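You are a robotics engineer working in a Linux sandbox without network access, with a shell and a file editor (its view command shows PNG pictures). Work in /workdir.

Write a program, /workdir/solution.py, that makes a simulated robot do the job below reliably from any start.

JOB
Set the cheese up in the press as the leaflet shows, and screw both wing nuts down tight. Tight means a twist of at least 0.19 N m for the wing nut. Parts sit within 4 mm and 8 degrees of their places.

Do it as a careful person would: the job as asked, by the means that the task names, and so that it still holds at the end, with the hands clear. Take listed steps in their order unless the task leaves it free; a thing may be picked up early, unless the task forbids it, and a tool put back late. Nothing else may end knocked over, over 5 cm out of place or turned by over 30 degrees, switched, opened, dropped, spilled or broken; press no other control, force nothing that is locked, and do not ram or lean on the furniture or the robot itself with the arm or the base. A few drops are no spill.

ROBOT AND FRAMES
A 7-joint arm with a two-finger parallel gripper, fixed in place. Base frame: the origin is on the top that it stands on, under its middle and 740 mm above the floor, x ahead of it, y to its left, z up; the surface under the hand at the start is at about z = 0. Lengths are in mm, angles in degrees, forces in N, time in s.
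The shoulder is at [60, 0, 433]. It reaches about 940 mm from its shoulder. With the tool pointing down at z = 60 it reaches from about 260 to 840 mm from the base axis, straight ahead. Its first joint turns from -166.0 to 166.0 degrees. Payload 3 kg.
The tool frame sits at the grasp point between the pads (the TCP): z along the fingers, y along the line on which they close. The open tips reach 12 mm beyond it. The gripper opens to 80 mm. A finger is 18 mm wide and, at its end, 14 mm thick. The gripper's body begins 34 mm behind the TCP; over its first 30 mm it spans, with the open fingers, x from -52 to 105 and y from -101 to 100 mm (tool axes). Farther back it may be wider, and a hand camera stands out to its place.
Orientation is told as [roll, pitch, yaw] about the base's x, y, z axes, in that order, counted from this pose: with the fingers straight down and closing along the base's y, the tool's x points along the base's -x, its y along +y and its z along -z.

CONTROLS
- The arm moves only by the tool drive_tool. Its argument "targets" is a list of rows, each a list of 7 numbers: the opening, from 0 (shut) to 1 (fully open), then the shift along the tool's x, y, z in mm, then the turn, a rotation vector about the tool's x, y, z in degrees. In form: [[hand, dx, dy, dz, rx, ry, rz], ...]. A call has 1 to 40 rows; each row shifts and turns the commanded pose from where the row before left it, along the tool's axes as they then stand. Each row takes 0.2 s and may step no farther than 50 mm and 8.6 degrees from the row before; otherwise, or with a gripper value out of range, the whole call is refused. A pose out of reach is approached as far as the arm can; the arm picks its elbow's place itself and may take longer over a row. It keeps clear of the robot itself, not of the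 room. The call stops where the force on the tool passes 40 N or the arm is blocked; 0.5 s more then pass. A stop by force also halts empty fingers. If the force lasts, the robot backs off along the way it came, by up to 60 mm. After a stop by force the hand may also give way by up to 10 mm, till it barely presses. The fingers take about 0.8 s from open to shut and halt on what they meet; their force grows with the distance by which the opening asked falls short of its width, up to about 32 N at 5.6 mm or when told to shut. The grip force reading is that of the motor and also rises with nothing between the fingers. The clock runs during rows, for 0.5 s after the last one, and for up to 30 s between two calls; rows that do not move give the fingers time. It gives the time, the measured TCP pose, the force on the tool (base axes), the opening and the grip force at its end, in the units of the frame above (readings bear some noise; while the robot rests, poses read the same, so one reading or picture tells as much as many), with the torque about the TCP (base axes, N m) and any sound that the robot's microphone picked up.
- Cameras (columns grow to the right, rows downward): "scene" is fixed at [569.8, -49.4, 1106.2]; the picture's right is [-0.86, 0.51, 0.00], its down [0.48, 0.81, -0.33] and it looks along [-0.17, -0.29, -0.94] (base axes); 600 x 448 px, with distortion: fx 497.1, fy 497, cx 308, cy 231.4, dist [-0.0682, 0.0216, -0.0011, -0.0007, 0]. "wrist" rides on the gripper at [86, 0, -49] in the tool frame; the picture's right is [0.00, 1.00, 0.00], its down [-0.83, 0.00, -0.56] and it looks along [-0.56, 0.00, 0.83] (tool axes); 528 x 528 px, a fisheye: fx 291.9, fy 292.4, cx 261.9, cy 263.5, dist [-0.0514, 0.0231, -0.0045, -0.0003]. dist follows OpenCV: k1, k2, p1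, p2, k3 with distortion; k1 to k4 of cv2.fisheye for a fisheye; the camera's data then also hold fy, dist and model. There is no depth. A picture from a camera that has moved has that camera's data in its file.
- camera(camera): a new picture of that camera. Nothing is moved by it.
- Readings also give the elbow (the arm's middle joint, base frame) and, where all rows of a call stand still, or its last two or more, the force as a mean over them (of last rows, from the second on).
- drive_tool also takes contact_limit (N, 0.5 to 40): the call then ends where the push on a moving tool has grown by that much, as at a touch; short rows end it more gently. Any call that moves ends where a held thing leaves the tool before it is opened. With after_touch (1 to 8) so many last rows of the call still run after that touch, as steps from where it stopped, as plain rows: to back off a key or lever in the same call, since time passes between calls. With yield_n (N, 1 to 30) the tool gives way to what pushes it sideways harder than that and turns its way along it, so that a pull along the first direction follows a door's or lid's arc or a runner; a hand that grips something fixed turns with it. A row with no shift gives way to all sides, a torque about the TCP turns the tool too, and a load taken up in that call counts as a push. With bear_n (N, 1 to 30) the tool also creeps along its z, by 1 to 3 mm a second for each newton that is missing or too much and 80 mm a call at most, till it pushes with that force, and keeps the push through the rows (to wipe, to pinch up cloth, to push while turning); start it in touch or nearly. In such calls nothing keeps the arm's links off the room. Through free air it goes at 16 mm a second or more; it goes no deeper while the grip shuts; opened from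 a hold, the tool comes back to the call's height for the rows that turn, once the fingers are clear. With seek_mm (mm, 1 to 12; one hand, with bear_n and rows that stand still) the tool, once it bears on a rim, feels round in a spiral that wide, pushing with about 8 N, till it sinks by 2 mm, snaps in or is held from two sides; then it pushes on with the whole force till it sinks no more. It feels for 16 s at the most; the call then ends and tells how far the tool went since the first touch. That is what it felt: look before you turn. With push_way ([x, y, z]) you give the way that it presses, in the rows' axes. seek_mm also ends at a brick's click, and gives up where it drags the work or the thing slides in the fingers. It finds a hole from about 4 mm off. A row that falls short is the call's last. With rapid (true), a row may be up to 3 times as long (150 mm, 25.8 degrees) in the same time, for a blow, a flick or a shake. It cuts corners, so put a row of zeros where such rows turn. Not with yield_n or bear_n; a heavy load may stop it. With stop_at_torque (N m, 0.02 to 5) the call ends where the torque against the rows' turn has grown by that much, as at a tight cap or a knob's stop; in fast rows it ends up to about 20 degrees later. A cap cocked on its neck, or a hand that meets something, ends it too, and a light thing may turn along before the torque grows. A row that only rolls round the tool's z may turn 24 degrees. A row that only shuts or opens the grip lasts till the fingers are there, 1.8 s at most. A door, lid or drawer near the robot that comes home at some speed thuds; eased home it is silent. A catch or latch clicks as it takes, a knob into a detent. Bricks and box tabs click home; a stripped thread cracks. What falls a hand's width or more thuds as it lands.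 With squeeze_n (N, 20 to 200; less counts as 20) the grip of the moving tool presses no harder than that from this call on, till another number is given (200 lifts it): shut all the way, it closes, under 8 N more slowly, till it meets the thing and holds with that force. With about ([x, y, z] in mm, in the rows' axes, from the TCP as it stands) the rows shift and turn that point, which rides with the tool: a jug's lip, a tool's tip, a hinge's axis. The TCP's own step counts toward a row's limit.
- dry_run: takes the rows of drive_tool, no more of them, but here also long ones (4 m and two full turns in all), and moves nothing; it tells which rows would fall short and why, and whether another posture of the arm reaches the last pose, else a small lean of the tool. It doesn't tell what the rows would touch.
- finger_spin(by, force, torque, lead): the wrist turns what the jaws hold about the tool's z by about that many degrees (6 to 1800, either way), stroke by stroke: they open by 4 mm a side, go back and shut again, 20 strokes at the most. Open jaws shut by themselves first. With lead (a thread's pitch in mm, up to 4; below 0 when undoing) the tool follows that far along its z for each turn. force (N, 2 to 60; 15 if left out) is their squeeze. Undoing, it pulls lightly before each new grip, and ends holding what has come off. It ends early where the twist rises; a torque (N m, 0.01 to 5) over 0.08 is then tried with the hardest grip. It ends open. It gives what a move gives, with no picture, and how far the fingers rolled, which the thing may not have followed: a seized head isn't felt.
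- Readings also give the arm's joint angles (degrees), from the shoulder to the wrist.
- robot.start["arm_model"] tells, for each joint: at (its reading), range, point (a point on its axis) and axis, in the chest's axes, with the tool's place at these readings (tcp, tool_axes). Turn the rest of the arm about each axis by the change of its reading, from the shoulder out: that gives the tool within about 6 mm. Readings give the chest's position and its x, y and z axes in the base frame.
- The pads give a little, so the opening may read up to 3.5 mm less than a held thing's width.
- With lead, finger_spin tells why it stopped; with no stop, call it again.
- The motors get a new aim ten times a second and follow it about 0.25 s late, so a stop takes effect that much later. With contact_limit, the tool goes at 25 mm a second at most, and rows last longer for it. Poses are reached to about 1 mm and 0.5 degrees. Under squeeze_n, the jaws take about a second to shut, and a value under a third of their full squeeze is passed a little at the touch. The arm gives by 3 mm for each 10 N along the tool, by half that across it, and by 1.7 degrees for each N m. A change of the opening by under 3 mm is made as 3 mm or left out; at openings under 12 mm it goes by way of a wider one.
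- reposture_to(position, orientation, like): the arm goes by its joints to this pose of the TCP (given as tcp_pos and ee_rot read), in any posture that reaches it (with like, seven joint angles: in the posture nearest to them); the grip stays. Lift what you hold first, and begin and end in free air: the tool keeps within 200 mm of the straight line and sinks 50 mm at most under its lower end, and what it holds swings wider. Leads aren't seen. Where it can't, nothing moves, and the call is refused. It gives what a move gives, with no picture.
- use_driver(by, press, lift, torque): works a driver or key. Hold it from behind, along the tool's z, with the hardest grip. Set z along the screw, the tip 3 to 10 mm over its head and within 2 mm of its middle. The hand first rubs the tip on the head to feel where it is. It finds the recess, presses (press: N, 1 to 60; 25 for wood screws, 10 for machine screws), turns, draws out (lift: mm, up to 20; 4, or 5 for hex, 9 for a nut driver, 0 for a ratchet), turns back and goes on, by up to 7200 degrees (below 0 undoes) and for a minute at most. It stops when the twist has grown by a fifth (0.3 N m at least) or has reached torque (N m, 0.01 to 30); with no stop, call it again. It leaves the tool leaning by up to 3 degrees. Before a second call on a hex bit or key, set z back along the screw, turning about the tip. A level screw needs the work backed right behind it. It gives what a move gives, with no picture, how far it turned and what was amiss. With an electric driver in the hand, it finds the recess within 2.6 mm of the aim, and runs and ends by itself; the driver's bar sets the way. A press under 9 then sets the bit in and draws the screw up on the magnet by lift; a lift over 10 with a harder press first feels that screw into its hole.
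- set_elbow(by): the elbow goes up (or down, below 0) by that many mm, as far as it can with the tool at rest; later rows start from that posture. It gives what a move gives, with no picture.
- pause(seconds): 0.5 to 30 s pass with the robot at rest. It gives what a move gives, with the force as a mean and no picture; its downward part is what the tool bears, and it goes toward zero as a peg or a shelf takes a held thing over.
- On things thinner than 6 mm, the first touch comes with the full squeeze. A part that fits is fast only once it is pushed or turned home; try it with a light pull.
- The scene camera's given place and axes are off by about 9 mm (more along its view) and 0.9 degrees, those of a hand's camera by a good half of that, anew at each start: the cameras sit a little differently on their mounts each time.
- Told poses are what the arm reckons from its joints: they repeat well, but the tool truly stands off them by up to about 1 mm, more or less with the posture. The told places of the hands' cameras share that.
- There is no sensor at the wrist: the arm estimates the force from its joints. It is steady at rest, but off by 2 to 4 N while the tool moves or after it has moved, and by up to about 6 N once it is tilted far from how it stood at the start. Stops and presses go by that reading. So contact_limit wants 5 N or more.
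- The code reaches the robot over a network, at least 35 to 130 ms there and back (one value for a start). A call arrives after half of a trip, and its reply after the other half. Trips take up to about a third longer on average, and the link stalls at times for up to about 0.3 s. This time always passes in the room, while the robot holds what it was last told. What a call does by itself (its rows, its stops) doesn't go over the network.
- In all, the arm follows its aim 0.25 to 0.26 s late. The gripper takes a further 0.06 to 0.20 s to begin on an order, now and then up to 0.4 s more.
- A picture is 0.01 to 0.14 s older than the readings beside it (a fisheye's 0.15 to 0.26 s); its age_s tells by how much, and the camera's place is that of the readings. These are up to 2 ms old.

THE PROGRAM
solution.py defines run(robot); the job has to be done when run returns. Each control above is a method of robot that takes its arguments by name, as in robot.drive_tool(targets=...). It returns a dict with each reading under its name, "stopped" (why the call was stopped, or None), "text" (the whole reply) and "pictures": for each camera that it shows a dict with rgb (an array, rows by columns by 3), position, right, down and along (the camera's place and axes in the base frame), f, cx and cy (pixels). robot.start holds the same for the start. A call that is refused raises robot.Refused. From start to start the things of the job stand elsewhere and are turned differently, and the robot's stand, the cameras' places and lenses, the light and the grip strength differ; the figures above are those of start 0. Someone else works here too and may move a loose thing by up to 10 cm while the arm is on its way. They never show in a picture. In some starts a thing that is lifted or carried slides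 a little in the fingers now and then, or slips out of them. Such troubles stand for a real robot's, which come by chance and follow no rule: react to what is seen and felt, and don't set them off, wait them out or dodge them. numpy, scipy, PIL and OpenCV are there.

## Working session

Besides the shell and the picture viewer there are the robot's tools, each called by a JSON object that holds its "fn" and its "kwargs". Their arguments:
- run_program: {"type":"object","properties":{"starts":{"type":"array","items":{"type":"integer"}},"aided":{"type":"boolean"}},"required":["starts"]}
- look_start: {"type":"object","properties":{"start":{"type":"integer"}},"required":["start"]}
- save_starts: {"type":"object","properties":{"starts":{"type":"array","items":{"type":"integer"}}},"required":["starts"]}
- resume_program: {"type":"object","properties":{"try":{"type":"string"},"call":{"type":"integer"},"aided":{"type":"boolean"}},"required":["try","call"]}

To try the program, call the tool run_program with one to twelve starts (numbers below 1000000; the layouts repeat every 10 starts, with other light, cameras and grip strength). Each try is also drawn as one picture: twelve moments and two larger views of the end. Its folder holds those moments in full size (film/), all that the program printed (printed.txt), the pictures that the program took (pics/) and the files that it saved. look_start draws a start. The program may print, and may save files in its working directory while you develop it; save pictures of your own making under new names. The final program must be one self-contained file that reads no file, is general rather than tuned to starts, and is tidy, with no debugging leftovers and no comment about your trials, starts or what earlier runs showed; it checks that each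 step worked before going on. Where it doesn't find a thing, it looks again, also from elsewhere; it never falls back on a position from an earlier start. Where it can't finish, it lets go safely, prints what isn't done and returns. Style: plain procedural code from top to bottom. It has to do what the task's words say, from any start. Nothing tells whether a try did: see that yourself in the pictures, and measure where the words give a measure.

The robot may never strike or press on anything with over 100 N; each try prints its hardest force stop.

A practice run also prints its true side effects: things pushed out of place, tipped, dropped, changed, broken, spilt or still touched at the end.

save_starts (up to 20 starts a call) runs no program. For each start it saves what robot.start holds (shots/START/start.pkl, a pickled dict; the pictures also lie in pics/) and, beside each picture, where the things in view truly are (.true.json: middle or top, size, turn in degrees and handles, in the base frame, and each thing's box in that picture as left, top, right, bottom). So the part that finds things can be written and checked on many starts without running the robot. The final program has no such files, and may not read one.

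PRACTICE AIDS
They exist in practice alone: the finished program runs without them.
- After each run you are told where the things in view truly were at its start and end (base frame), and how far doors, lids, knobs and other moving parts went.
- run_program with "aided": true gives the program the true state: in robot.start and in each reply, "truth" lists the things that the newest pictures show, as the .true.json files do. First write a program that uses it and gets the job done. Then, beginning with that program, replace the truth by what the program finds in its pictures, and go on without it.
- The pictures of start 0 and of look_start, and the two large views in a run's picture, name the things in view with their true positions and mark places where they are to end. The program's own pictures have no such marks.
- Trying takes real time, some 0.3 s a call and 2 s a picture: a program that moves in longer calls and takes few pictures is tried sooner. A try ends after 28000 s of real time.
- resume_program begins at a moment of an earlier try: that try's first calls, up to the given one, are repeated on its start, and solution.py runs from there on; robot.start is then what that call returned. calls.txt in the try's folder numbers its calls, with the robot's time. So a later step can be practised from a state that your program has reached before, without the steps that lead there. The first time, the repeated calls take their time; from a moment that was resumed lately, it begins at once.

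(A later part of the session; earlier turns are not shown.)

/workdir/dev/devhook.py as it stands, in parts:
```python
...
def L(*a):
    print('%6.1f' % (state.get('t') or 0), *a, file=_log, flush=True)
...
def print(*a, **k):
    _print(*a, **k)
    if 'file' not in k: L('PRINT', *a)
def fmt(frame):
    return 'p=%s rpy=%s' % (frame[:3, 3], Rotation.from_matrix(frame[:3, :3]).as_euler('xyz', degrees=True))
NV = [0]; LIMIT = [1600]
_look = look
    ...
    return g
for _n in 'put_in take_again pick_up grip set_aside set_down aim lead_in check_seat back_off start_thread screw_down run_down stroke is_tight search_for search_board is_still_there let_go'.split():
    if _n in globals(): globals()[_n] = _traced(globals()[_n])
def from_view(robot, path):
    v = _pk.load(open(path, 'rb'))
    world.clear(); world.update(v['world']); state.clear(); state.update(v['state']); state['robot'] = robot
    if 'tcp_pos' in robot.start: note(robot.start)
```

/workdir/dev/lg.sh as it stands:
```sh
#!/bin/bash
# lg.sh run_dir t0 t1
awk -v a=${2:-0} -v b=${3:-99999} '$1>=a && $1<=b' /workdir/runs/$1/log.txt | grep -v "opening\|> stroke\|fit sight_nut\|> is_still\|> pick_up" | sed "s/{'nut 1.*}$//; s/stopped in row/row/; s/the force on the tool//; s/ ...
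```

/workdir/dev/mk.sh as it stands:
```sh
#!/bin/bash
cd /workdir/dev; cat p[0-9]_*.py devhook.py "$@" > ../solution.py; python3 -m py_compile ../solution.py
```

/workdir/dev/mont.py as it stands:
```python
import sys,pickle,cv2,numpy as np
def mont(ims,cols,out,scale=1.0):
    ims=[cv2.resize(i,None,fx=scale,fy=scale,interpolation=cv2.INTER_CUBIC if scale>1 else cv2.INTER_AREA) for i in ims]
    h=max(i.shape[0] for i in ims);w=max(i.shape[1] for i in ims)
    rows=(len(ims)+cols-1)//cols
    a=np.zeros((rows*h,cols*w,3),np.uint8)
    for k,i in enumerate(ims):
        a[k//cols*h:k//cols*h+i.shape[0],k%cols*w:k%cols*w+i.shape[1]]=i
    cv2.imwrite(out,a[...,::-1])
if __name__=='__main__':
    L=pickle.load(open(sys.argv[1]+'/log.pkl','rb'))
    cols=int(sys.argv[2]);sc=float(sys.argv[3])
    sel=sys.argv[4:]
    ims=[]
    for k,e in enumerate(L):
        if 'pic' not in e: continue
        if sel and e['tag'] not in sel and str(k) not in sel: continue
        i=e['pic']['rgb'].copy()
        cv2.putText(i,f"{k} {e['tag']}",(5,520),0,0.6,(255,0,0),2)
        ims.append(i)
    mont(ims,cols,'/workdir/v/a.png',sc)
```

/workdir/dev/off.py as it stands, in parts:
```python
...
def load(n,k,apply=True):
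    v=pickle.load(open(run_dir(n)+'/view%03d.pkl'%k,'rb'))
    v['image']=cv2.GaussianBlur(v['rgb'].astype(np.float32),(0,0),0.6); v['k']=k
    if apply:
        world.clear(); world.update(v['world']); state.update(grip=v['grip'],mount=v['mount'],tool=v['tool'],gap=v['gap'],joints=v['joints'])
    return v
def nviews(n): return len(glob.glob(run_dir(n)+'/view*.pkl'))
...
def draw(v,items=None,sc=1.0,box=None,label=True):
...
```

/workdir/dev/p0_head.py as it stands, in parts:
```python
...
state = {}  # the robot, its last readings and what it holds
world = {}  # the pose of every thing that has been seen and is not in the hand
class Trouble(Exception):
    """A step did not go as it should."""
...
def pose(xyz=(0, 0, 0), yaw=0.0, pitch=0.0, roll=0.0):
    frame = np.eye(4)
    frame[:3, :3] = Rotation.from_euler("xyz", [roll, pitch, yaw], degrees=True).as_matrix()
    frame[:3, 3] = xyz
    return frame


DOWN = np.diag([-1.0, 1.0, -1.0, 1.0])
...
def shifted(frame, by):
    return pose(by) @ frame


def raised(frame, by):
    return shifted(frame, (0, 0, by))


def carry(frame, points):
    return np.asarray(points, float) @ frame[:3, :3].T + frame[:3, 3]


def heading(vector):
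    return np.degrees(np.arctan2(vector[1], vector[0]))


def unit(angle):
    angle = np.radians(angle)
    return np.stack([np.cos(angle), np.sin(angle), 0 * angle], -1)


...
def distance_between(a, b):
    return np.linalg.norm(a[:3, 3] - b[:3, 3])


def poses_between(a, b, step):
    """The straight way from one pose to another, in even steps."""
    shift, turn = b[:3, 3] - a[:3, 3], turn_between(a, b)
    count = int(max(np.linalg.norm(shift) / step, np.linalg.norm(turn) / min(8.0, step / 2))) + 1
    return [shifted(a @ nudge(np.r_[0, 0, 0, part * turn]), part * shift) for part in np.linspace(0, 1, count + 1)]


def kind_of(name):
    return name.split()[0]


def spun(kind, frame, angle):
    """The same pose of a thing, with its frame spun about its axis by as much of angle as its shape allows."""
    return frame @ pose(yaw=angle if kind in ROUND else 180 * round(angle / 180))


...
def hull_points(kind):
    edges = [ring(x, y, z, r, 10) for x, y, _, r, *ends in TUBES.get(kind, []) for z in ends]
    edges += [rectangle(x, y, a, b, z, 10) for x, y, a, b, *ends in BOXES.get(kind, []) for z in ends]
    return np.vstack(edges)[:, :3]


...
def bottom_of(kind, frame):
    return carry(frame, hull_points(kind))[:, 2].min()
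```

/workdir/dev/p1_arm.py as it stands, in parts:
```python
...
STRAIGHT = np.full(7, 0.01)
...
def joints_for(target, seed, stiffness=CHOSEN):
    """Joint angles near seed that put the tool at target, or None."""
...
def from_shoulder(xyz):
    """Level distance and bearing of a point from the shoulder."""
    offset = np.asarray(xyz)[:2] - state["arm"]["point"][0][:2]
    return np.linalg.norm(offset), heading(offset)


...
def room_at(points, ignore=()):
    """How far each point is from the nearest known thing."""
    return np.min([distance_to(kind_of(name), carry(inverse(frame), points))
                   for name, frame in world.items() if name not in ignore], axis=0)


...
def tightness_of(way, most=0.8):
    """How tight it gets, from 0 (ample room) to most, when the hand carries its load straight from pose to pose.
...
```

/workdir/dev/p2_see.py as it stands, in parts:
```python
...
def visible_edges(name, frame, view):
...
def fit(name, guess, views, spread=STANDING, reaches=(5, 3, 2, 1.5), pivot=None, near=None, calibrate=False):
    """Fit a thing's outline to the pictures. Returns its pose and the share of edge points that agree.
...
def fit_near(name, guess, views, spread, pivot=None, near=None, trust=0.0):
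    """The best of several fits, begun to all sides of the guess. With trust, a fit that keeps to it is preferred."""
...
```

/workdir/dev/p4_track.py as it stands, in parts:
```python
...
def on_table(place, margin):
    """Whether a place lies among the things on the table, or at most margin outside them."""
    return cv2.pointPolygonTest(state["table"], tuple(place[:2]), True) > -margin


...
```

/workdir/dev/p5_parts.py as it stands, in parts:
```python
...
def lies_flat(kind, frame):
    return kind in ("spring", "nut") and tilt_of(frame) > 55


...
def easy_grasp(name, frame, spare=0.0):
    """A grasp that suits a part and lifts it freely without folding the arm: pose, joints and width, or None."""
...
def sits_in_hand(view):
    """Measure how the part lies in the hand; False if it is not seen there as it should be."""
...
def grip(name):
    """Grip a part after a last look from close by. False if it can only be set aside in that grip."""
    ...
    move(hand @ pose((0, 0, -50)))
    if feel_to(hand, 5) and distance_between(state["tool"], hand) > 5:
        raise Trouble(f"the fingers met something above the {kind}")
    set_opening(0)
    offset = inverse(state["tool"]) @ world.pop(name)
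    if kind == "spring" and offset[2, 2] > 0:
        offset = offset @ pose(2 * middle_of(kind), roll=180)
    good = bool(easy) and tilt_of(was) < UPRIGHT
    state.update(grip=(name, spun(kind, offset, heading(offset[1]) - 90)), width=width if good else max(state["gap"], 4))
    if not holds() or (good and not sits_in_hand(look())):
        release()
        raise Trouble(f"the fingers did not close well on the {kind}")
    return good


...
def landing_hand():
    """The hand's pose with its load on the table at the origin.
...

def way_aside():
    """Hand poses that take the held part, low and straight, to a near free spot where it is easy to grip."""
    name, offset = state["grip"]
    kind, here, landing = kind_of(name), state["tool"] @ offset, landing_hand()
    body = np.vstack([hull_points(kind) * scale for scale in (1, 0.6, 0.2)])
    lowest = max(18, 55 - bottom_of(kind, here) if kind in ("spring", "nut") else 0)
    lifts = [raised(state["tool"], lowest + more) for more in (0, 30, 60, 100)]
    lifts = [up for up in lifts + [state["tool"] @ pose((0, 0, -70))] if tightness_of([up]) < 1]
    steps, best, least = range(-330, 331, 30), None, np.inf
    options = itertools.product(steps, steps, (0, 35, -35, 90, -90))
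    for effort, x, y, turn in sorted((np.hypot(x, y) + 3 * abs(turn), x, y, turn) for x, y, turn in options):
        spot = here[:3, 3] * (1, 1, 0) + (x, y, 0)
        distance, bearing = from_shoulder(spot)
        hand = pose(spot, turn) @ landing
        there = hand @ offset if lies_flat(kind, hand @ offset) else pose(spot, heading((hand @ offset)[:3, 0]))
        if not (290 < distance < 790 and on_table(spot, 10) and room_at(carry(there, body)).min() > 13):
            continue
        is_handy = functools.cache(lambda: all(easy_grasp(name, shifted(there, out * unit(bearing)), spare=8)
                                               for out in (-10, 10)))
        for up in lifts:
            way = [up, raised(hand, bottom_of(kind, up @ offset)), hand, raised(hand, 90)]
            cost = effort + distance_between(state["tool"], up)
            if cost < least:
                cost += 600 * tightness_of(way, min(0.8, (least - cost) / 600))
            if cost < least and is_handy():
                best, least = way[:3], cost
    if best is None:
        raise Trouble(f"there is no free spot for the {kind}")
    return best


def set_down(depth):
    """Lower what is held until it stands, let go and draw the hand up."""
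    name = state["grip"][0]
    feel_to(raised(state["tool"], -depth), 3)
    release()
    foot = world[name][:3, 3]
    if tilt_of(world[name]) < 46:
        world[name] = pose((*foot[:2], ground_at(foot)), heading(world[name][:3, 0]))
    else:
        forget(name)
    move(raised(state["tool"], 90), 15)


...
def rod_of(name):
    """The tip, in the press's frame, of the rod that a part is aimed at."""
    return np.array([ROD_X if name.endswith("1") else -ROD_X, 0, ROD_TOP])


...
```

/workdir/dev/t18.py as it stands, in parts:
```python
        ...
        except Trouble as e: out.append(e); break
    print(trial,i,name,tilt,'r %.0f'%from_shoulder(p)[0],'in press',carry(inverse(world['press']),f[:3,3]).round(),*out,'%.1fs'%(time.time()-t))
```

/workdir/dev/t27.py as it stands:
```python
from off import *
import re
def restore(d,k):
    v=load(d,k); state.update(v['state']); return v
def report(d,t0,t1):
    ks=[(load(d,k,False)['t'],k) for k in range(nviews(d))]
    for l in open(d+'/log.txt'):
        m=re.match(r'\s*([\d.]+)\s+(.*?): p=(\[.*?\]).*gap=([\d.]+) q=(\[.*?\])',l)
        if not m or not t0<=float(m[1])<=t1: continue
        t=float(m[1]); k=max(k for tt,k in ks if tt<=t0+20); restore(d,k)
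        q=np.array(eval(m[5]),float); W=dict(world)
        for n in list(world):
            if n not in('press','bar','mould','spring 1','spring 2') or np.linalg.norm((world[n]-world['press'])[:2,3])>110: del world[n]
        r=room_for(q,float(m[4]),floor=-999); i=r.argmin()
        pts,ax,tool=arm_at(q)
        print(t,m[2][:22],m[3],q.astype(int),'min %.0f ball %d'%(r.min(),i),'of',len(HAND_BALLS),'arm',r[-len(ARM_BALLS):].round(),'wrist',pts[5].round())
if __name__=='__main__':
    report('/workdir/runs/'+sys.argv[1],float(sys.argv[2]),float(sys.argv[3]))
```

```bash
cd /workdir/dev; python3 - <<'E'
s=open('p5_parts.py').read()
old=s[s.index('def way_aside'):s.index('def set_down')]
new='''def way_aside():
    """Hand poses that take the held part, low and straight, to a near free spot where it is easy to grip."""
    name, offset = state["grip"]
    kind, here, landing = kind_of(name), state["tool"] @ offset, landing_hand()
    body, flat = np.vstack([hull_points(kind) * scale for scale in (1, 0.6, 0.2)]), lies_flat(kind, landing @ offset)
    lowest = max(18, 55 - bottom_of(kind, here) if kind in ("spring", "nut") else 0)
    lifts = [raised(state["tool"], lowest + more) for more in (0, 30, 60, 100)] + [state["tool"] @ pose((0, 0, -70))]
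    lifts = [up for up in lifts if tightness_of([up]) < 1]
    steps, best, least = range(-330, 331, 30), None, np.inf
    options = itertools.product(steps, steps, (0, 35, -35, 90, -90))
    for effort, x, y, turn in sorted((np.hypot(x, y) + 3 * abs(turn), x, y, turn) for x, y, turn in options):
        spot = here[:3, 3] * (1, 1, 0) + (x, y, 0)
        distance, bearing = from_shoulder(spot)
        hand = pose(spot, turn) @ landing
        there = hand @ offset if flat else pose(spot, heading((hand @ offset)[:3, 0]))
        if not (290 < distance < 790 and on_table(spot, 10) and room_at(carry(there, body)).min() > 13):
            continue
        is_handy = functools.cache(lambda: all(easy_grasp(name, shifted(there, out * unit(bearing)), spare=8)
                                               for out in (-10, 10)))
        for up in lifts:
            way = [up, raised(hand, bottom_of(kind, up @ offset)), hand, raised(hand, 90)]
            cost = effort + distance_between(state["tool"], up) + 2 * flat * max(0, 420 - distance)
            if cost < least:
                cost += 600 * tightness_of(way, min(0.8, (least - cost) / 600))
            if cost < least and is_handy():
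                best, least = way[:3], cost
    if best is None:
        raise Trouble(f"there is no free spot for the {kind}")
    return best


'''
s=s.replace(old,new)
s=s.replace('''    state.update(grip=(name, spun(kind, offset, heading(offset[1]) - 90)), width=width if good else max(state["gap"], 4))
''','''    state["grip"] = (name, spun(kind, offset, heading(offset[1]) - 90))
    state["width"] = width if good else max(state["gap"], 4)
''')
open('p5_parts.py','w').write(s)
s=open('devhook.py').read()
s=s.replace("LIMIT = [1600]","LIMIT = [2400]").replace("is_still_there let_go","is_still_there let_go locate_press")
s=s.replace("def from_view(","""_way_aside = way_aside
def way_aside():
    w = _way_aside()
    q = state['joints']
    for a, b in zip([state['tool']] + w, w):
        for h in poses_between(a, b, 20)[1:]: q = joints_for(h, q, STRAIGHT)
    L('  way_aside tight %.2f' % tightness_of(w + [raised(w[-1], 90)]), 'lift %.0f' % distance_between(state['tool'], w[0]), 'to', fmt(w[-1] @ DOWN), 'q', q.round().astype(int).tolist())
    return w
def from_view(""")
open('devhook.py','w').write(s)
E
(timeout 570 python3 t18.py 1 30 "(11,17,21)" > /tmp/a1.txt 2>&1 &  timeout 570 python3 t18.py 2 30 "(1,11)" > /tmp/a2.txt 2>&1; wait); cat /tmp/a1.txt /tmp/a2.txt | sed 's/in press//; s/  */ /g' | cut -c1-230; ./mk.sh empty.py; awk 'length>120' p[0-9]_*.py
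```

```text
11 11 nut 1 121 r 311 [187. -90. 16.] ('awk0', 0, 1) tight 0.00 lift 55 d 124 turn 0 resid 121 r 421 ('easy', 0, 2) tight 0.00 lift 55 d 245 turn 78 resid 43 r 679 (0, 0, 1) 15.4s
17 17 nut 1 121 r 308 [172. -59. 16.] ('awk0', 0, 2) tight 0.68 lift 155 d 216 turn 0 resid 121 r 454 ('easy', 0, 1) tight 0.60 lift 55 d 15 turn 84 resid 37 r 454 (0, 0, 3) 36.3s
21 11 nut 1 121 r 324 [ 175. -135. 26.] ('awk0', 0, 1) tight 0.00 lift 45 d 67 turn 0 resid 121 r 301 ('easy', 0, 3) tight 0.60 lift 55 d 148 turn 78 resid 43 r 291 (0, 0, 3) 16.7s
1 11 nut 1 121 r 316 [ 184. -144. 26.] ('awk0', 0, 1) tight 0.01 lift 45 d 111 turn 35 resid 121 r 424 ('easy', 0, 3) tight 0.00 lift 155 d 36 turn 78 resid 43 r 449 (0, 0, 2) 8.6s
11 11 nut 1 121 r 287 [210. -98. 16.] ('awk0', 0, 2) tight 0.00 lift 55 d 150 turn 0 resid 121 r 408 ('easy', 0, 2) tight 0.00 lift 115 d 15 turn 84 resid 37 r 408 (0, 0, 2) 3.2s
```

{"fn": "run_program", "kwargs": {"starts": [71,72,73,74,75,76,77,78,79,80,81,82]}}

```text
start 71: the program ran to its end; ended at 841 s after 511 calls; force stops 0; side effects: none; picture: runs/025_start71/film.png
truly, at the start (base frame, mm): press base middle [353.0, -415.0, 110.0], turned 137.0 degrees; whey pan middle [513.0, -598.0, 10.0], turned 135.0 degrees; cheese mould middle [574.0, -359.0, 43.0], turned 140.0 degrees; wooden follower middle [700.0, -544.0, 30.0], turned 156.0 degrees; press bar middle [95.0, -242.0, 12.0], turned 144.0 degrees; press spring middle [304.0, -162.0, 28.0], turned 149.0 degrees; press spring middle [235.0, -121.0, 28.0], turned 149.0 degrees; wing nut middle [341.0, -109.0, 24.0], turned 149.0 degrees; wing nut middle [264.0, -63.0, 24.0], turned 149.0 degrees; peg board middle [285.0, -116.0, 10.0], turned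 149.0 degrees
truly, at the end (base frame, mm): press base middle [352.0, -415.0, 110.0], turned 137.0 degrees; whey pan middle [354.0, -414.0, 42.0], turned 135.0 degrees; cheese mould middle [352.0, -415.0, 78.0], turned 141.0 degrees; wooden follower middle [352.0, -415.0, 118.0], turned 158.0 degrees; press bar middle [353.0, -415.0, 160.0], turned -43.0 degrees; press spring middle [278.0, -347.0, 190.0], turned 152.0 degrees; press spring middle [425.0, -482.0, 190.0], turned 119.0 degrees; wing nut middle [425.0, -483.0, 223.0], turned 113.0 degrees; wing nut middle [278.0, -347.0, 223.0], turned -71.0 degrees; leaflet middle [338.0, -716.0, 133.0], turned 129.0 degrees
The cheese is set up in the press and both wing nuts are tight.

start 72: the program ran to its end; ended at 1251 s after 687 calls; force stops 0; side effects: none; picture: runs/025_start72/film.png
truly, at the start (base frame, mm): press base middle [547.0, -70.0, 110.0], turned 170.0 degrees; whey pan middle [787.0, -68.0, 10.0], turned 180.0 degrees; cheese mould middle [709.0, 156.0, 43.0], turned 174.0 degrees; wooden follower middle [905.0, 133.0, 30.0], turned -159.0 degrees; press bar middle [224.0, -162.0, 12.0], turned 169.0 degrees; press spring middle [330.0, 64.0, 28.0], turned -163.0 degrees; press spring middle [253.0, 41.0, 28.0], turned -163.0 degrees; wing nut middle [316.0, 128.0, 24.0], turned -163.0 degrees; wing nut middle [229.0, 102.0, 24.0], turned -163.0 degrees; peg board middle [283.0, 82.0, 10.0], turned -163.0 degrees
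truly, at the end (base frame, mm): press base middle [547.0, -70.0, 110.0], turned 170.0 degrees; whey pan middle [547.0, -67.0, 42.0], turned -178.0 degrees; cheese mould middle [546.0, -69.0, 78.0], turned -179.0 degrees; wooden follower middle [546.0, -70.0, 118.0], turned 116.0 degrees; press bar middle [773.0, 13.0, 12.0], turned 169.0 degrees; press spring middle [330.0, 64.0, 28.0], turned -163.0 degrees; press spring middle [253.0, 41.0, 28.0], turned -163.0 degrees; wing nut middle [316.0, 128.0, 24.0], turned -163.0 degrees; wing nut middle [229.0, 102.0, 24.0], turned -163.0 degrees; leaflet middle [930.0, -281.0, 133.0], turned 171.0 degrees
Mishap: the bar slipped out of the fingers.
Mishap: the arm cannot swing there (it found no way there; nothing moved).
Mishap: the press is not seen where it stood.
Mishap: the press is not seen where it stood.
Mishap: the press is not seen where it stood.
Mishap: the press is not seen where it stood.
Mishap: the press is not seen where it stood.
Mishap: the press is not seen where it stood.
Mishap: the press is not seen where it stood.
Mishap: the press is not seen where it stood.
Mishap: the press is not seen where it stood.
Mishap: the press is not seen where it stood.
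Stopped: the bar could not be put in its place. Not done: the bar over the rods; the first spring on its rod; the second spring on its rod; the first wing nut on its rod; the second wing nut on its rod; one wing nut tight; the other wing nut tight.

start 73: the program ran to its end; ended at 806 s after 501 calls; force stops 0; side effects: none; picture: runs/025_start73/film.png
truly, at the start (base frame, mm): press base middle [431.0, -332.0, 110.0], turned 131.0 degrees; whey pan middle [568.0, -568.0, 10.0], turned 154.0 degrees; cheese mould middle [666.0, -304.0, 43.0], turned 132.0 degrees; wooden follower middle [739.0, -449.0, 30.0], turned 139.0 degrees; press bar middle [172.0, -186.0, 12.0], turned 108.0 degrees; press spring middle [340.0, -95.0, 28.0], turned 146.0 degrees; press spring middle [274.0, -50.0, 28.0], turned 146.0 degrees; wing nut middle [380.0, -44.0, 24.0], turned 146.0 degrees; wing nut middle [306.0, 7.0, 24.0], turned 146.0 degrees; leaflet middle [394.0, -727.0, 133.0], turned 134.0 degrees
truly, at the end (base frame, mm): press base middle [430.0, -332.0, 110.0], turned 131.0 degrees; whey pan middle [430.0, -332.0, 42.0], turned 146.0 degrees; cheese mould middle [429.0, -333.0, 78.0], turned 143.0 degrees; wooden follower middle [429.0, -332.0, 118.0], turned 120.0 degrees; press bar middle [430.0, -334.0, 160.0], turned -49.0 degrees; press spring middle [363.0, -258.0, 190.0], turned 154.0 degrees; press spring middle [495.0, -409.0, 190.0], turned 111.0 degrees; wing nut middle [364.0, -257.0, 223.0], turned -53.0 degrees; wing nut middle [496.0, -408.0, 223.0], turned -57.0 degrees; leaflet middle [394.0, -727.0, 133.0], turned 134.0 degrees
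The cheese is set up in the press and both wing nuts are tight.

start 74: the program ran to its end; ended at 1235 s after 657 calls; force stops 1, the hardest at 40 N; side effects: none; picture: runs/025_start74/film.png
truly, at the start (base frame, mm): press base middle [347.0, -440.0, 110.0], turned 126.0 degrees; whey pan middle [524.0, -646.0, 10.0], turned 122.0 degrees; cheese mould middle [594.0, -377.0, 43.0], turned 127.0 degrees; wooden follower middle [700.0, -557.0, 30.0], turned 119.0 degrees; press bar middle [90.0, -274.0, 12.0], turned 145.0 degrees; press spring middle [285.0, -176.0, 28.0], turned 153.0 degrees; press spring middle [214.0, -139.0, 28.0], turned 153.0 degrees; wing nut middle [319.0, -120.0, 24.0], turned 153.0 degrees; wing nut middle [239.0, -79.0, 24.0], turned 153.0 degrees; peg board middle [263.0, -131.0, 10.0], turned 153.0 degrees; small farm cheese middle [-148.0, -361.0, 22.0], turned 135.0 degrees
truly, at the end (base frame, mm): press base middle [347.0, -440.0, 110.0], turned 126.0 degrees; whey pan middle [348.0, -438.0, 42.0], turned 67.0 degrees; cheese mould middle [347.0, -439.0, 78.0], turned 163.0 degrees; wooden follower middle [348.0, -440.0, 118.0], turned 110.0 degrees; press bar middle [348.0, -440.0, 160.0], turned -54.0 degrees; press spring middle [289.0, -359.0, 190.0], turned 175.0 degrees; press spring middle [407.0, -520.0, 190.0], turned 130.0 degrees; wing nut middle [406.0, -521.0, 223.0], turned -73.0 degrees; wing nut middle [288.0, -359.0, 223.0], turned 105.0 degrees; leaflet middle [379.0, -849.0, 133.0], turned 128.0 degrees
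Mishap: the nut slipped out of the fingers.
Mishap: the fingers did not close well on the nut.
The cheese is set up in the press and both wing nuts are tight.

start 75: the program ran to its end; ended at 816 s after 496 calls; force stops 0; side effects: none; picture: runs/025_start75/film.png
truly, at the start (base frame, mm): press base middle [563.0, -152.0, 110.0], turned -178.0 degrees; whey pan middle [784.0, -169.0, 10.0], turned 177.0 degrees; cheese mould middle [670.0, 44.0, 43.0], turned -177.0 degrees; wooden follower middle [876.0, 12.0, 30.0], turned 170.0 degrees; press bar middle [219.0, -184.0, 12.0], turned -175.0 degrees; press spring middle [359.0, -9.0, 28.0], turned -165.0 degrees; press spring middle [282.0, -30.0, 28.0], turned -165.0 degrees; wing nut middle [347.0, 55.0, 24.0], turned -165.0 degrees; wing nut middle [260.0, 32.0, 24.0], turned -165.0 degrees; peg board middle [313.0, 10.0, 10.0], turned -165.0 degrees
truly, at the end (base frame, mm): press base middle [563.0, -152.0, 110.0], turned -177.0 degrees; whey pan middle [563.0, -152.0, 42.0], turned -168.0 degrees; cheese mould middle [562.0, -153.0, 78.0], turned -175.0 degrees; wooden follower middle [564.0, -153.0, 118.0], turned 173.0 degrees; press bar middle [564.0, -153.0, 160.0], turned 3.0 degrees; press spring middle [462.0, -157.0, 190.0], turned -149.0 degrees; press spring middle [663.0, -148.0, 190.0], turned -164.0 degrees; wing nut middle [463.0, -157.0, 223.0], turned -37.0 degrees; wing nut middle [663.0, -148.0, 223.0], turned -29.0 degrees; leaflet middle [805.0, -447.0, 133.0], turned -179.0 degrees
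The cheese is set up in the press and both wing nuts are tight.

start 76: the program ran to its end; ended at 923 s after 555 calls; force stops 0; side effects: none; picture: runs/025_start76/film.png
truly, at the start (base frame, mm): press base middle [547.0, -128.0, 110.0], turned -174.0 degrees; whey pan middle [817.0, -141.0, 10.0], turned -145.0 degrees; cheese mould middle [665.0, 85.0, 43.0], turned -151.0 degrees; wooden follower middle [850.0, 38.0, 30.0], turned 161.0 degrees; press bar middle [216.0, -175.0, 12.0], turned 162.0 degrees; press spring middle [366.0, 69.0, 28.0], turned -176.0 degrees; press spring middle [287.0, 63.0, 28.0], turned -176.0 degrees; wing nut middle [367.0, 134.0, 24.0], turned -176.0 degrees; wing nut middle [277.0, 127.0, 24.0], turned -176.0 degrees; small farm cheese middle [150.0, -410.0, 22.0], turned 180.0 degrees; leaflet middle [719.0, -402.0, 133.0], turned 180.0 degrees
truly, at the end (base frame, mm): press base middle [546.0, -128.0, 110.0], turned -175.0 degrees; whey pan middle [546.0, -127.0, 42.0], turned 44.0 degrees; cheese mould middle [547.0, -128.0, 78.0], turned 170.0 degrees; wooden follower middle [547.0, -128.0, 118.0], turned 106.0 degrees; press bar middle [547.0, -128.0, 160.0], turned 5.0 degrees; press spring middle [645.0, -118.0, 190.0], turned 128.0 degrees; wing nut middle [446.0, -138.0, 223.0], turned -33.0 degrees; wing nut middle [645.0, -119.0, 223.0], turned -28.0 degrees; leaflet middle [719.0, -402.0, 133.0], turned 180.0 degrees
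Mishap: the pan slipped out of the fingers.
The cheese is set up in the press and both wing nuts are tight.

start 77: the program ran to its end; ended at 873 s after 546 calls; force stops 0; side effects: none; picture: runs/025_start77/film.png
truly, at the start (base frame, mm): press base middle [541.0, -78.0, 110.0], turned -178.0 degrees; whey pan middle [813.0, -90.0, 10.0], turned 159.0 degrees; cheese mould middle [683.0, 132.0, 43.0], turned -170.0 degrees; wooden follower middle [899.0, 144.0, 30.0], turned 180.0 degrees; press bar middle [249.0, -173.0, 12.0], turned -177.0 degrees; press spring middle [387.0, 94.0, 28.0], turned -180.0 degrees; press spring middle [307.0, 94.0, 28.0], turned -180.0 degrees; wing nut middle [392.0, 159.0, 24.0], turned -180.0 degrees; wing nut middle [302.0, 159.0, 24.0], turned -180.0 degrees; small farm cheese middle [150.0, -360.0, 22.0], turned 180.0 degrees; small farm cheese middle [20.0, -330.0, 22.0], turned 180.0 degrees
truly, at the end (base frame, mm): press base middle [540.0, -78.0, 110.0], turned -178.0 degrees; whey pan middle [541.0, -77.0, 42.0], turned 155.0 degrees; cheese mould middle [541.0, -78.0, 78.0], turned -169.0 degrees; wooden follower middle [541.0, -78.0, 118.0], turned 107.0 degrees; press bar middle [541.0, -78.0, 160.0], turned 2.0 degrees; press spring middle [441.0, -82.0, 190.0], turned -179.0 degrees; press spring middle [640.0, -74.0, 190.0], turned -163.0 degrees; wing nut middle [440.0, -82.0, 223.0], turned -27.0 degrees; wing nut middle [640.0, -75.0, 223.0], turned -22.0 degrees; leaflet middle [815.0, -314.0, 133.0], turned -179.0 degrees
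Mishap: the mould slipped out of the fingers.
Mishap: the fingers met something above the bar.
The cheese is set up in the press and both wing nuts are tight.

start 78: the program ran to its end; ended at 886 s after 550 calls; force stops 0; side effects: none; picture: runs/025_start78/film.png
truly, at the start (base frame, mm): press base middle [568.0, 49.0, 110.0], turned 178.0 degrees; whey pan middle [805.0, 27.0, 10.0], turned -172.0 degrees; cheese mould middle [695.0, 235.0, 43.0], turned 159.0 degrees; wooden follower middle [888.0, 230.0, 30.0], turned -168.0 degrees; press bar middle [246.0, -97.0, 12.0], turned 170.0 degrees; press spring middle [328.0, 147.0, 28.0], turned -157.0 degrees; press spring middle [255.0, 116.0, 28.0], turned -157.0 degrees; wing nut middle [307.0, 209.0, 24.0], turned -157.0 degrees; wing nut middle [224.0, 173.0, 24.0], turned -157.0 degrees; peg board middle [280.0, 159.0, 10.0], turned -157.0 degrees
truly, at the end (base frame, mm): press base middle [567.0, 48.0, 110.0], turned 177.0 degrees; whey pan middle [567.0, 51.0, 42.0], turned -161.0 degrees; cheese mould middle [567.0, 50.0, 78.0], turned 171.0 degrees; wooden follower middle [568.0, 49.0, 118.0], turned -126.0 degrees; press bar middle [569.0, 49.0, 160.0], turned -3.0 degrees; press spring middle [468.0, 54.0, 190.0], turned -145.0 degrees; press spring middle [667.0, 44.0, 190.0], turned -146.0 degrees; wing nut middle [467.0, 53.0, 223.0], turned -6.0 degrees; wing nut middle [667.0, 43.0, 223.0], turned -11.0 degrees; leaflet middle [879.0, -196.0, 133.0], turned -173.0 degrees
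The cheese is set up in the press and both wing nuts are tight.

start 79: the program ran to its end; ended at 847 s after 522 calls; force stops 0; side effects: none; picture: runs/025_start79/film.png
truly, at the start (base frame, mm): press base middle [541.0, -59.0, 110.0], turned -178.0 degrees; whey pan middle [761.0, -46.0, 10.0], turned 177.0 degrees; cheese mould middle [714.0, 143.0, 43.0], turned 172.0 degrees; wooden follower middle [908.0, -30.0, 30.0], turned 170.0 degrees; press bar middle [228.0, -166.0, 12.0], turned 170.0 degrees; press spring middle [341.0, 23.0, 28.0], turned -170.0 degrees; press spring middle [262.0, 9.0, 28.0], turned -170.0 degrees; wing nut middle [335.0, 88.0, 24.0], turned -170.0 degrees; wing nut middle [246.0, 72.0, 24.0], turned -170.0 degrees; peg board middle [296.0, 46.0, 10.0], turned -170.0 degrees
truly, at the end (base frame, mm): press base middle [541.0, -60.0, 110.0], turned -178.0 degrees; whey pan middle [542.0, -59.0, 42.0], turned -61.0 degrees; cheese mould middle [541.0, -59.0, 78.0], turned -172.0 degrees; wooden follower middle [542.0, -60.0, 118.0], turned 97.0 degrees; press bar middle [542.0, -60.0, 160.0], turned 2.0 degrees; press spring middle [441.0, -63.0, 190.0], turned -152.0 degrees; press spring middle [640.0, -57.0, 190.0], turned -155.0 degrees; wing nut middle [641.0, -57.0, 223.0], turned -20.0 degrees; wing nut middle [441.0, -63.0, 223.0], turned -25.0 degrees; leaflet middle [745.0, -271.0, 133.0], turned -177.0 degrees
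The cheese is set up in the press and both wing nuts are tight.

start 80: the program ran to its end; ended at 813 s after 485 calls; force stops 0; side effects: none; picture: runs/025_start80/film.png
truly, at the start (base frame, mm): press base middle [350.0, -434.0, 110.0], turned 138.0 degrees; whey pan middle [513.0, -597.0, 10.0], turned 135.0 degrees; cheese mould middle [595.0, -418.0, 43.0], turned 157.0 degrees; wooden follower middle [725.0, -504.0, 30.0], turned 139.0 degrees; press bar middle [54.0, -272.0, 12.0], turned 149.0 degrees; press spring middle [266.0, -186.0, 28.0], turned 127.0 degrees; press spring middle [217.0, -123.0, 28.0], turned 127.0 degrees; wing nut middle [320.0, -151.0, 24.0], turned 127.0 degrees; wing nut middle [266.0, -79.0, 24.0], turned 127.0 degrees; leaflet middle [327.0, -760.0, 133.0], turned 129.0 degrees; peg board middle [265.0, -136.0, 10.0], turned 127.0 degrees; small farm cheese middle [-148.0, -361.0, 22.0], turned 135.0 degrees
truly, at the end (base frame, mm): press base middle [350.0, -434.0, 110.0], turned 138.0 degrees; whey pan middle [352.0, -433.0, 42.0], turned 150.0 degrees; cheese mould middle [351.0, -434.0, 78.0], turned 164.0 degrees; wooden follower middle [352.0, -434.0, 118.0], turned 127.0 degrees; press bar middle [351.0, -434.0, 160.0], turned 138.0 degrees; press spring middle [276.0, -366.0, 190.0], turned 159.0 degrees; press spring middle [425.0, -500.0, 190.0], turned 98.0 degrees; wing nut middle [276.0, -367.0, 223.0], turned -74.0 degrees; wing nut middle [424.0, -501.0, 223.0], turned -70.0 degrees; leaflet middle [327.0, -760.0, 133.0], turned 129.0 degrees
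The cheese is set up in the press and both wing nuts are tight.

start 81: the program ran to its end; ended at 896 s after 560 calls; force stops 0; side effects: none; picture: runs/025_start81/film.png
truly, at the start (base frame, mm): press base middle [353.0, -415.0, 110.0], turned 137.0 degrees; whey pan middle [513.0, -597.0, 10.0], turned 135.0 degrees; cheese mould middle [574.0, -359.0, 43.0], turned 140.0 degrees; wooden follower middle [700.0, -544.0, 30.0], turned 156.0 degrees; press bar middle [95.0, -241.0, 12.0], turned 144.0 degrees; press spring middle [304.0, -162.0, 28.0], turned 149.0 degrees; press spring middle [235.0, -121.0, 28.0], turned 149.0 degrees; wing nut middle [342.0, -109.0, 24.0], turned 149.0 degrees; wing nut middle [264.0, -63.0, 24.0], turned 149.0 degrees; peg board middle [285.0, -116.0, 10.0], turned 149.0 degrees
truly, at the end (base frame, mm): press base middle [352.0, -415.0, 110.0], turned 137.0 degrees; whey pan middle [353.0, -414.0, 42.0], turned 132.0 degrees; cheese mould middle [351.0, -415.0, 78.0], turned 141.0 degrees; wooden follower middle [352.0, -415.0, 118.0], turned 149.0 degrees; press bar middle [352.0, -416.0, 160.0], turned -43.0 degrees; press spring middle [425.0, -484.0, 190.0], turned 77.0 degrees; press spring middle [279.0, -347.0, 190.0], turned 102.0 degrees; wing nut middle [425.0, -483.0, 223.0], turned -68.0 degrees; leaflet middle [338.0, -716.0, 133.0], turned 129.0 degrees
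Mishap: the hand did not get to its place (stopped in row 5: the held thing left the tool; the commanded pose is now the measured one).
The cheese is set up in the press and both wing nuts are tight.

start 82: the program ran to its end; ended at 961 s after 597 calls; force stops 0; side effects: none; picture: runs/025_start82/film.png
truly, at the start (base frame, mm): press base middle [547.0, -70.0, 110.0], turned 170.0 degrees; whey pan middle [787.0, -68.0, 10.0], turned 180.0 degrees; cheese mould middle [709.0, 156.0, 43.0], turned 174.0 degrees; wooden follower middle [905.0, 133.0, 30.0], turned -159.0 degrees; press bar middle [224.0, -162.0, 12.0], turned 169.0 degrees; press spring middle [330.0, 64.0, 28.0], turned -163.0 degrees; press spring middle [253.0, 41.0, 28.0], turned -163.0 degrees; wing nut middle [316.0, 128.0, 24.0], turned -163.0 degrees; wing nut middle [229.0, 102.0, 24.0], turned -163.0 degrees; peg board middle [283.0, 82.0, 10.0], turned -163.0 degrees
truly, at the end (base frame, mm): press base middle [547.0, -70.0, 110.0], turned 170.0 degrees; whey pan middle [546.0, -67.0, 42.0], turned 94.0 degrees; cheese mould middle [546.0, -69.0, 78.0], turned -176.0 degrees; wooden follower middle [547.0, -70.0, 118.0], turned -139.0 degrees; press bar middle [546.0, -69.0, 160.0], turned -10.0 degrees; press spring middle [645.0, -88.0, 190.0], turned 157.0 degrees; press spring middle [449.0, -53.0, 190.0], turned -155.0 degrees; wing nut middle [645.0, -87.0, 223.0], turned -23.0 degrees; wing nut middle [448.0, -53.0, 223.0], turned -25.0 degrees; leaflet middle [930.0, -281.0, 133.0], turned 171.0 degrees
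Mishap: the fingers did not close well on the pan.
Mishap: the mould slipped out of the fingers.
The cheese is set up in the press and both wing nuts are tight.
```

```bash
cd /workdir/dev; ./lg.sh 025_start72 230 560 210 | grep -v "travelled\|look [0-9]* circle"
```

```text
 236.0 look 24 aim p=[547.1 -68.4 186. ] rpy=[-0.5 -0.6 34.5] gap 37.2
 236.0 fit_near sits_in_hand follower p=[548.3 -68.9 138.6] rpy=[-0.2 -1.5 34.5] 0.78 change p=[ 1. 0.1 -0.2] rpy=[-0. -1.3 0. ] 
 236.0 fit check_press press p=[548. -70.4 0. ] rpy=[ 0. 0. -10.3] 0.84 change p=[ 0.3 -0.3 0. ] rpy=[0. 0. 0.] 
 241.5 > lead_in follower 
 245.2 drive feel_to 15 : p=[547.0, -69.2, 136.7] rot=[-0.2, 0.5, 34.6] F=[-0.2, -0.4, 3.0] gap=37.2 q=[-8, 25, 0, 137, -1, 18, -42] row 15: touch
 248.2 > check_seat follower 
 249.3 look 25 check_seat p=[547.3 -68.6 236.4] rpy=[-0.6 0.8 34.6] gap 53.4
 249.3 fit check_press press p=[548.2 -70.3 0. ] rpy=[ 0. 0. -10.3] 0.88 change p=[ 0.5 -0.1 0. ] rpy=[0. 0. 0.1] 
 249.3 fit_near check_seat follower p=[547.5 -70.2 88.7] rpy=[-0.2 0.3 34.6] 0.75 change p=[-0.5 0.4 0.7] rpy=[-0.2 0.3 -0. ] 
 249.3 > grip bar 
 260.5 look 26 is_still_there p=[ 261.3 -166. 109.3] rpy=[ 0. 0. 168.2] gap 53.4
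 260.5 find bar 140 p=[ 223.1 -160.5 0. ] rpy=[ 0. 0. 168.1] 0.6 0.43 0.44 0.42 0.38 
 265.6 drive feel_to 10 : p=[260.8, -168.6, 19.8] rot=[0.0, 0.0, 167.7] F=[0.7, -2.3, 2.4] gap=65.3 q=[-23, 42, -4, 143, 144, 5, 22] 
 267.3 > set_aside 
 267.3 way_aside tight 0.01 lift 18 to p=[ 290.7 -228.7 19.9] rpy=[ 0.1 0. 167.8] q [-39, 44, 5, 133, 133, -5, 23]
 271.4 PRINT Mishap: the bar slipped out of the fingers.
 271.4 > back_off 
 276.6 drive back_off 7 {'contact_limit': 20}: p=[291.2, -229.3, 98.0] rot=[0.0, -0.2, 167.8] F=[-1.0, -1.9, -0.4] gap=16.0 q=[-58, 32, 23, 139, 130, -16, 23] 
 276.6 > locate_press 
 301.2 find press 160 p=[547.8 -70.2 0. ] rpy=[ 0. 0. 169.6] 0.84 0.37 
 301.2 > search_for bar 
 308.7 look 31 look_round p=[ 267.9 -236.8 210.1] rpy=[ -0.1 -0.1 -48.6] gap 16.0
 312.8 look 32 look_round p=[ 267.9 -236.9 209.9] rpy=[ 0. -0.2 36.1] gap 16.0
 316.8 look 33 look_round p=[ 267.5 -237. 209.8] rpy=[ -0.1 -0.1 121. ] gap 16.0
 316.8 find_fallen bar 180 p=[ 247.8 -205.7 2.3] rpy=[ -0.7 -0.1 165. ] 0.9 0.91 0.9 0.61 0.6 0.6 0.59 0.62 0.56 0.56 0.56 0.54 0.53 0.49 0.48 0.52 0.52 0.51 0.23 0.33 0.3 
 316.8 > grip bar 
 329.8 look 34 is_still_there p=[ 284.5 -215.2 109.2] rpy=[ 0. 0.1 165. ] gap 16.0
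 329.8 find bar 140 p=[ 246.5 -204.2 0. ] rpy=[ 0. 0. 164.8] 0.64 0.22 0.31 0.38 0.45 
 335.2 drive feel_to 11 : p=[284.0, -214.2, 18.5] rot=[0.0, -0.1, 164.9] F=[-0.7, -1.3, 0.9] gap=64.4 q=[-37, 42, -10, 157, -21, -20, -190] 
 338.0 look 35 grip p=[ 284.1 -214.3 18.7] rpy=[ 0. 0.1 165. ] gap 41.8
 338.0 fit_near sits_in_hand bar p=[ 247. -203.8 1.9] rpy=[ -0. -0. 164.6] 0.77 change p=[-0.2 -0.5 1.9] rpy=[ 0. -0.1 -0.2] 
 341.9 > aim bar 
 341.9 SWING FAILED to [ -56.5 -6. -21.1 171.6 -8.5 14.2 -203. ]: p=[284.1, -214.4, 126.5] rot=[0.0, 0.1, 164.9] F=[1.1, -2.2, -2.3] gap=41.8 q=[-48, 14, -3, 167, -28, -2, -188] 
 341.9 PRINT Mishap: the arm cannot swing there (it found no way there; nothing moved).
 341.9 > back_off 
 344.1 drive back_off 1 {'contact_limit': 20}: p=[284.4, -214.6, 126.2] rot=[0.0, 0.1, 164.9] F=[1.1, -1.6, -2.5] gap=41.8 q=[-48, 14, -3, 167, -28, -2, -188] 
 344.1 > set_aside 
 344.1 way_aside tight 0.00 lift 18 to p=[ 284.4 -244.6 16.8] rpy=[ 0. 0.1 164.9] q [-43, 42, -8, 154, -20, -17, -195]
 347.4 > set_down 137.40113024417371 
 357.4 drive feel_to 46 : p=[285.1, -244.9, 18.7] rot=[0.0, 0.1, 164.9] F=[0.7, -3.2, -2.1] gap=41.8 q=[-38, 43, -16, 152, -39, -17, -177] row 4: touch
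 358.5 drive feel_to 4 : p=[285.0, -244.8, 18.7] rot=[0.0, 0.1, 164.9] F=[0.0, -2.0, -1.7] gap=41.8 q=[-38, 43, -16, 152, -39, -17, -177] row 2: touch
 361.5 > locate_press 
 384.3 find press 160 p=[547.7 -70. 0. ] rpy=[ 0. 0. 169.6] 0.85 0.34 
 384.3 > grip bar 
 389.0 look 40 is_still_there p=[ 284.5 -244. 109.6] rpy=[ 0. -0.3 164.5] gap 58.0
 389.0 find bar 140 p=[ 247.4 -233.8 0. ] rpy=[ 0. 0. 164.4] 0.66 0.5 0.44 0.41 
 394.0 drive feel_to 10 : p=[283.3, -244.7, 19.2] rot=[0.2, -0.1, 164.4] F=[0.2, -1.4, 2.1] gap=64.9 q=[-40, 42, -12, 153, -29, -17, -186] 
 396.8 look 41 grip p=[ 283.2 -244.6 19.2] rpy=[ 0.2 -0.1 164.4] gap 41.8
 396.8 fit_near sits_in_hand bar p=[ 247.7 -233.7 1.7] rpy=[ 0. -0.1 164.1] 0.78 change p=[-0.2 -0.1 1.7] rpy=[ 0. -0.1 -0.2] 
 400.6 > aim bar 
 412.9 look 42 aim p=[555.2 -71. 257.9] rpy=[ 0. -0.2 -10.6] gap 41.8
 412.9 fit_near sits_in_hand bar p=[592. -78.6 240.3] rpy=[ -0.2 -0.1 -11.1] 0.77 change p=[ 0.5 0.3 -0.2] rpy=[-0. 0. -0.2] 
 412.9 fit check_press press p=[547.7 -70.1 0. ] rpy=[ 0. 0. -10.4] 0.00 change p=[0. 0. 0.] rpy=[ 0. 0. -0.] 
 412.9 PRINT Mishap: the press is not seen where it stood.
 412.9 > back_off 
 415.6 drive back_off 1 {'contact_limit': 20}: p=[555.2, -71.0, 257.9] rot=[-0.1, -0.2, -10.6] F=[-0.1, -0.4, -0.6] gap=41.8 q=[-10, 8, 1, 137, 0, 34, 3] 
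 415.6 > set_aside 
 415.6 way_aside tight 0.00 lift 18 to p=[735.2 18.9 17.7] rpy=[ 0.2 -0.1 -10.6] q [-1, 62, 2, 87, -4, 31, 14]
 428.6 > set_down 267.8789494519169 
 448.1 drive feel_to 90 : p=[736.5, 20.5, 19.0] rot=[0.1, -0.3, -10.6] F=[0.7, -2.5, -1.1] gap=41.8 q=[0, 62, 2, 87, -3, 31, 14] row 9: touch
 449.4 drive feel_to 5 : p=[736.3, 20.4, 18.7] rot=[0.1, -0.5, -10.6] F=[0.2, -1.6, 0.1] gap=41.8 q=[0, 62, 2, 87, -3, 31, 14] row 3: touch
 452.4 > locate_press 
 471.5 find press 160 p=[547.7 -70. 0. ] rpy=[ 0. 0. 169.6] 0.84 0.3 
 471.5 > grip bar 
 479.1 look 47 is_still_there p=[810.7 6. 109.7] rpy=[ 0.2 0.2 169. ] gap 57.8
 479.1 find bar 140 p=[774.3 14.7 0. ] rpy=[ 0. 0. 168.8] 0.86 0.55 0.48 0.49 0.47 
 484.3 drive feel_to 10 : p=[811.8, 7.7, 19.2] rot=[0.2, -0.1, 168.6] F=[0.2, -2.5, 1.8] gap=64.8 q=[-1, 76, 3, 56, -5, 47, -166] 
 486.6 look 48 grip p=[811.8 7.8 19.2] rpy=[ 0.2 -0.1 168.6] gap 42.2
 486.6 fit_near sits_in_hand bar p=[774.8 15.4 1.4] rpy=[ -0. -0.1 169. ] 0.76 change p=[-0.3 -0.7 1.4] rpy=[-0. -0.1 0.3] 
 490.6 > aim bar 
 500.4 look 49 aim p=[554.7 -70.9 258.3] rpy=[ 0.1 -0.1 -11.3] gap 41.8
 500.4 fit_near sits_in_hand bar p=[591. -78.9 236.1] rpy=[ -0.1 5.2 -11.9] 0.78 change p=[-0.7 -0.5 -4.4] rpy=[-0. 5.4 -1. ] 
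 500.4 fit_near sits_in_hand bar p=[591. -78.9 236.1] rpy=[ -0.1 5.2 -11.9] 0.78 change p=[-0. -0. -0.] rpy=[ 0. 0. -0.] 
 500.4 fit check_press press p=[547.7 -70.1 0. ] rpy=[ 0. 0. -10.4] 0.00 change p=[0. 0. 0.] rpy=[ 0. 0. -0.] 
 500.4 PRINT Mishap: the press is not seen where it stood.
 500.4 > back_off 
 504.2 drive back_off 1 {'contact_limit': 20}: p=[554.7, -70.8, 258.3] rot=[0.1, -0.1, -11.3] F=[-0.5, -1.3, -0.3] gap=41.8 q=[-6, 8, -2, 138, 1, 34, 3] 
 504.2 > set_aside 
 504.2 way_aside tight 0.00 lift 18 to p=[732.9 19.5 18.7] rpy=[ 0.2 -5.3 -11.3] q [2, 60, 0, 92, -2, 22, 15]
 517.4 > set_down 252.71223284644702 
 535.7 drive feel_to 85 : p=[731.2, 20.5, 20.0] rot=[0.1, -5.4, -11.1] F=[-1.4, -0.7, -0.1] gap=41.8 q=[1, 60, 1, 93, -4, 22, 16] row 2: touch
 536.8 drive feel_to 4 : p=[731.4, 20.4, 20.0] rot=[0.1, -5.4, -11.1] F=[-0.6, -0.2, 1.3] gap=41.8 q=[1, 60, 1, 93, -4, 22, 16] row 2: touch
 540.0 > locate_press 
 559.7 find press 160 p=[547.6 -70. 0. ] rpy=[ 0. 0. 169.6] 0.86 0.36 
 559.7 > grip bar 
```

```bash
cd /workdir/dev; grep -n "PRINT\|passed\|40 N\|SOUND" ../runs/025_start74/log.txt | cut -c1-260
```

```text
43:  72.9    drive set_opening 1 {}: p=[542.9, -581.9, 16.4] rot=[-0.2, 0.5, -14.9] F=[-0.9, 0.1, 1.4] T=[-0.04, -0.01, 0.1] gap=3.8 q=[-50, 78, -1, 53, 0, 49, -35] stopped in row 1: the force on the tool passed its limit at 40 N (the readings are from af
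44:  72.9    opening 0: p=[542.9, -581.9, 16.4] rot=[-0.2, 0.5, -14.9] F=[-0.9, 0.1, 1.4] T=[-0.04, -0.01, 0.1] gap=3.8 q=[-50, 78, -1, 53, 0, 49, -35] stopped in row 1: the force on the tool passed its limit at 40 N (the readings are from af
273: 497.2 PRINT Mishap: the nut slipped out of the fingers.
318: 624.1   find nut 2 140 NONE 0.3 0.3 0.28 
362: 759.9 PRINT Mishap: the fingers did not close well on the nut.
583:1235.1 PRINT The cheese is set up in the press and both wing nuts are tight.
```

```bash
cd /workdir/dev; ./lg.sh 025_start74 55 100 210; cat > t36.py <<'E'
from off import *
from t27 import restore
ims=[]
for d,k in (('025_start72',42),('025_start72',49),('025_start82',None)):
    d='/workdir/runs/'+d
    if k is None: k=[k for k in range(nviews(d)) if load(d,k,False)['tag']=='aim' and load(d,k,False)['grip'][0]=='bar'][0]
    v=restore(d,k); sits_in_hand(v)
    print(len(visible_edges('press',world['press'],v)),fit('press',world['press'],[v],(3,3,0,0,0,1))[1],fit_near("press", world['press'], [v], (3, 3, 0, 0, 0, 0), near=rod_of('bar'), trust=0.1)[1], fmt(v['tool']@DOWN), fmt(state['grip'][1]))
    ims.append(draw(v,None,1))
mont(ims,3,'/workdir/v/a.png')
E
python3 t36.py
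```

```text
 65.3 travelled: p=[544.8, -580.0, 106.3] rot=[0.0, -0.1, -15.1] F=[-1.2, 1.4, -0.8] gap=80.0 q=[-50, 64, 0, 66, 0, 50, -35] 
 66.4 look 8 is_still_there p=[ 544.8 -579.9 106.3] rpy=[ -0. -0.1 -15. ] gap 80.0
 66.4 find pan 140 p=[ 525.6 -646.7 0. ] rpy=[0. 0. 0.] 0.88 0.17 0.08 0.13 0.11 
 72.0 drive feel_to 11 : p=[542.7, -581.6, 16.2] rot=[0.0, -0.1, -15.0] F=[-0.6, -0.9, 3.7] gap=26.7 q=[-50, 78, 0, 54, 0, 48, -35] 
 74.0 look 9 grip p=[ 543. -581.9 16.5] rpy=[ 0. 0.4 -15. ] gap 3.8
 74.0 fit_near sits_in_hand pan p=[ 527.2 -647.2 -0.2] rpy=[ -0.3 0.1 -15. ] 0.84 change p=[ 1.7 -0.2 -0. ] rpy=[-0.5 0.2 0. ] 
 78.0 > aim pan 
 83.8 travelled: p=[408.7, -413.0, 93.5] rot=[0.5, 0.2, -68.0] F=[1.1, 0.3, -1.1] gap=2.9 q=[-50, 36, 0, 125, 2, 18, 17] 
 85.7 look 10 aim p=[ 409.3 -413.3 79.6] rpy=[ 0. 0.4 -67.9] gap 2.9
 85.7 fit_near sits_in_hand pan p=[ 348.1 -439.1 58.4] rpy=[ 3. -0. -67.9] 0.87 change p=[-0.8 0.8 -4.6] rpy=[ 3.4 -0.1 -0. ] 
 85.7 fit_near sits_in_hand pan p=[ 348.1 -439.1 58.4] rpy=[ 3. -0. -67.9] 0.89 change p=[ 0. -0. -0.] rpy=[-0. -0. 0.] 
 85.7 fit check_press press p=[ 349.6 -441.2 0. ] rpy=[ 0. 0. -53.] 0.86 change p=[2.5 0.8 0. ] rpy=[ 0. 0. -0.] 
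 92.7 > lead_in pan 
 94.7 drive feel_to 8 : p=[409.3, -414.0, 54.7] rot=[-2.8, 0.1, -67.9] F=[-0.9, -1.1, 1.2] gap=1.7 q=[-45, 42, -4, 122, 0, 17, 20] row 7: touch
 95.8 drive feel_to 4 : p=[409.3, -414.0, 54.7] rot=[-2.8, 0.1, -67.9] F=[-1.3, -0.4, -0.1] gap=1.7 q=[-45, 42, -4, 122, 0, 17, 20] row 3: touch
 98.6 > check_seat pan 
 99.7 look 11 check_seat p=[ 409.2 -413.8 154.5] rpy=[ -3.1 0.4 -67.9] gap 17.7
 99.7 fit check_press press p=[ 348.1 -439.7 0. ] rpy=[ 0. 0. -53.] 0.97 change p=[0.4 0.5 0. ] rpy=[ 0. 0. -0.] 
 99.7 fit_near check_seat pan p=[ 348. -438.8 31.7] rpy=[ 0. 0. -67.9] 0.84 change p=[-0.9 0.2 -0.3] rpy=[0. 0. 0.] 
 99.7 > grip mould 
7 0.0 0.0 p=[555.2 -71.  257.9] rpy=[  0.   -0.2 -10.6] p=[-37.51  -0.73  17.76] rpy=[ 179.8    -0.06 -179.48]
8 0.0 0.0 p=[554.7 -70.9 258.3] rpy=[  0.1  -0.1 -11.3] p=[-37.11  -0.77  22.24] rpy=[ 179.75   -5.33 -179.42]
102 0.7843137254901961 0.88 p=[555.1 -71.8 256.7] rpy=[ -0.2   0.2 -10. ] p=[-37.46   0.03  17.41] rpy=[-179.9     0.02  179.87]
```

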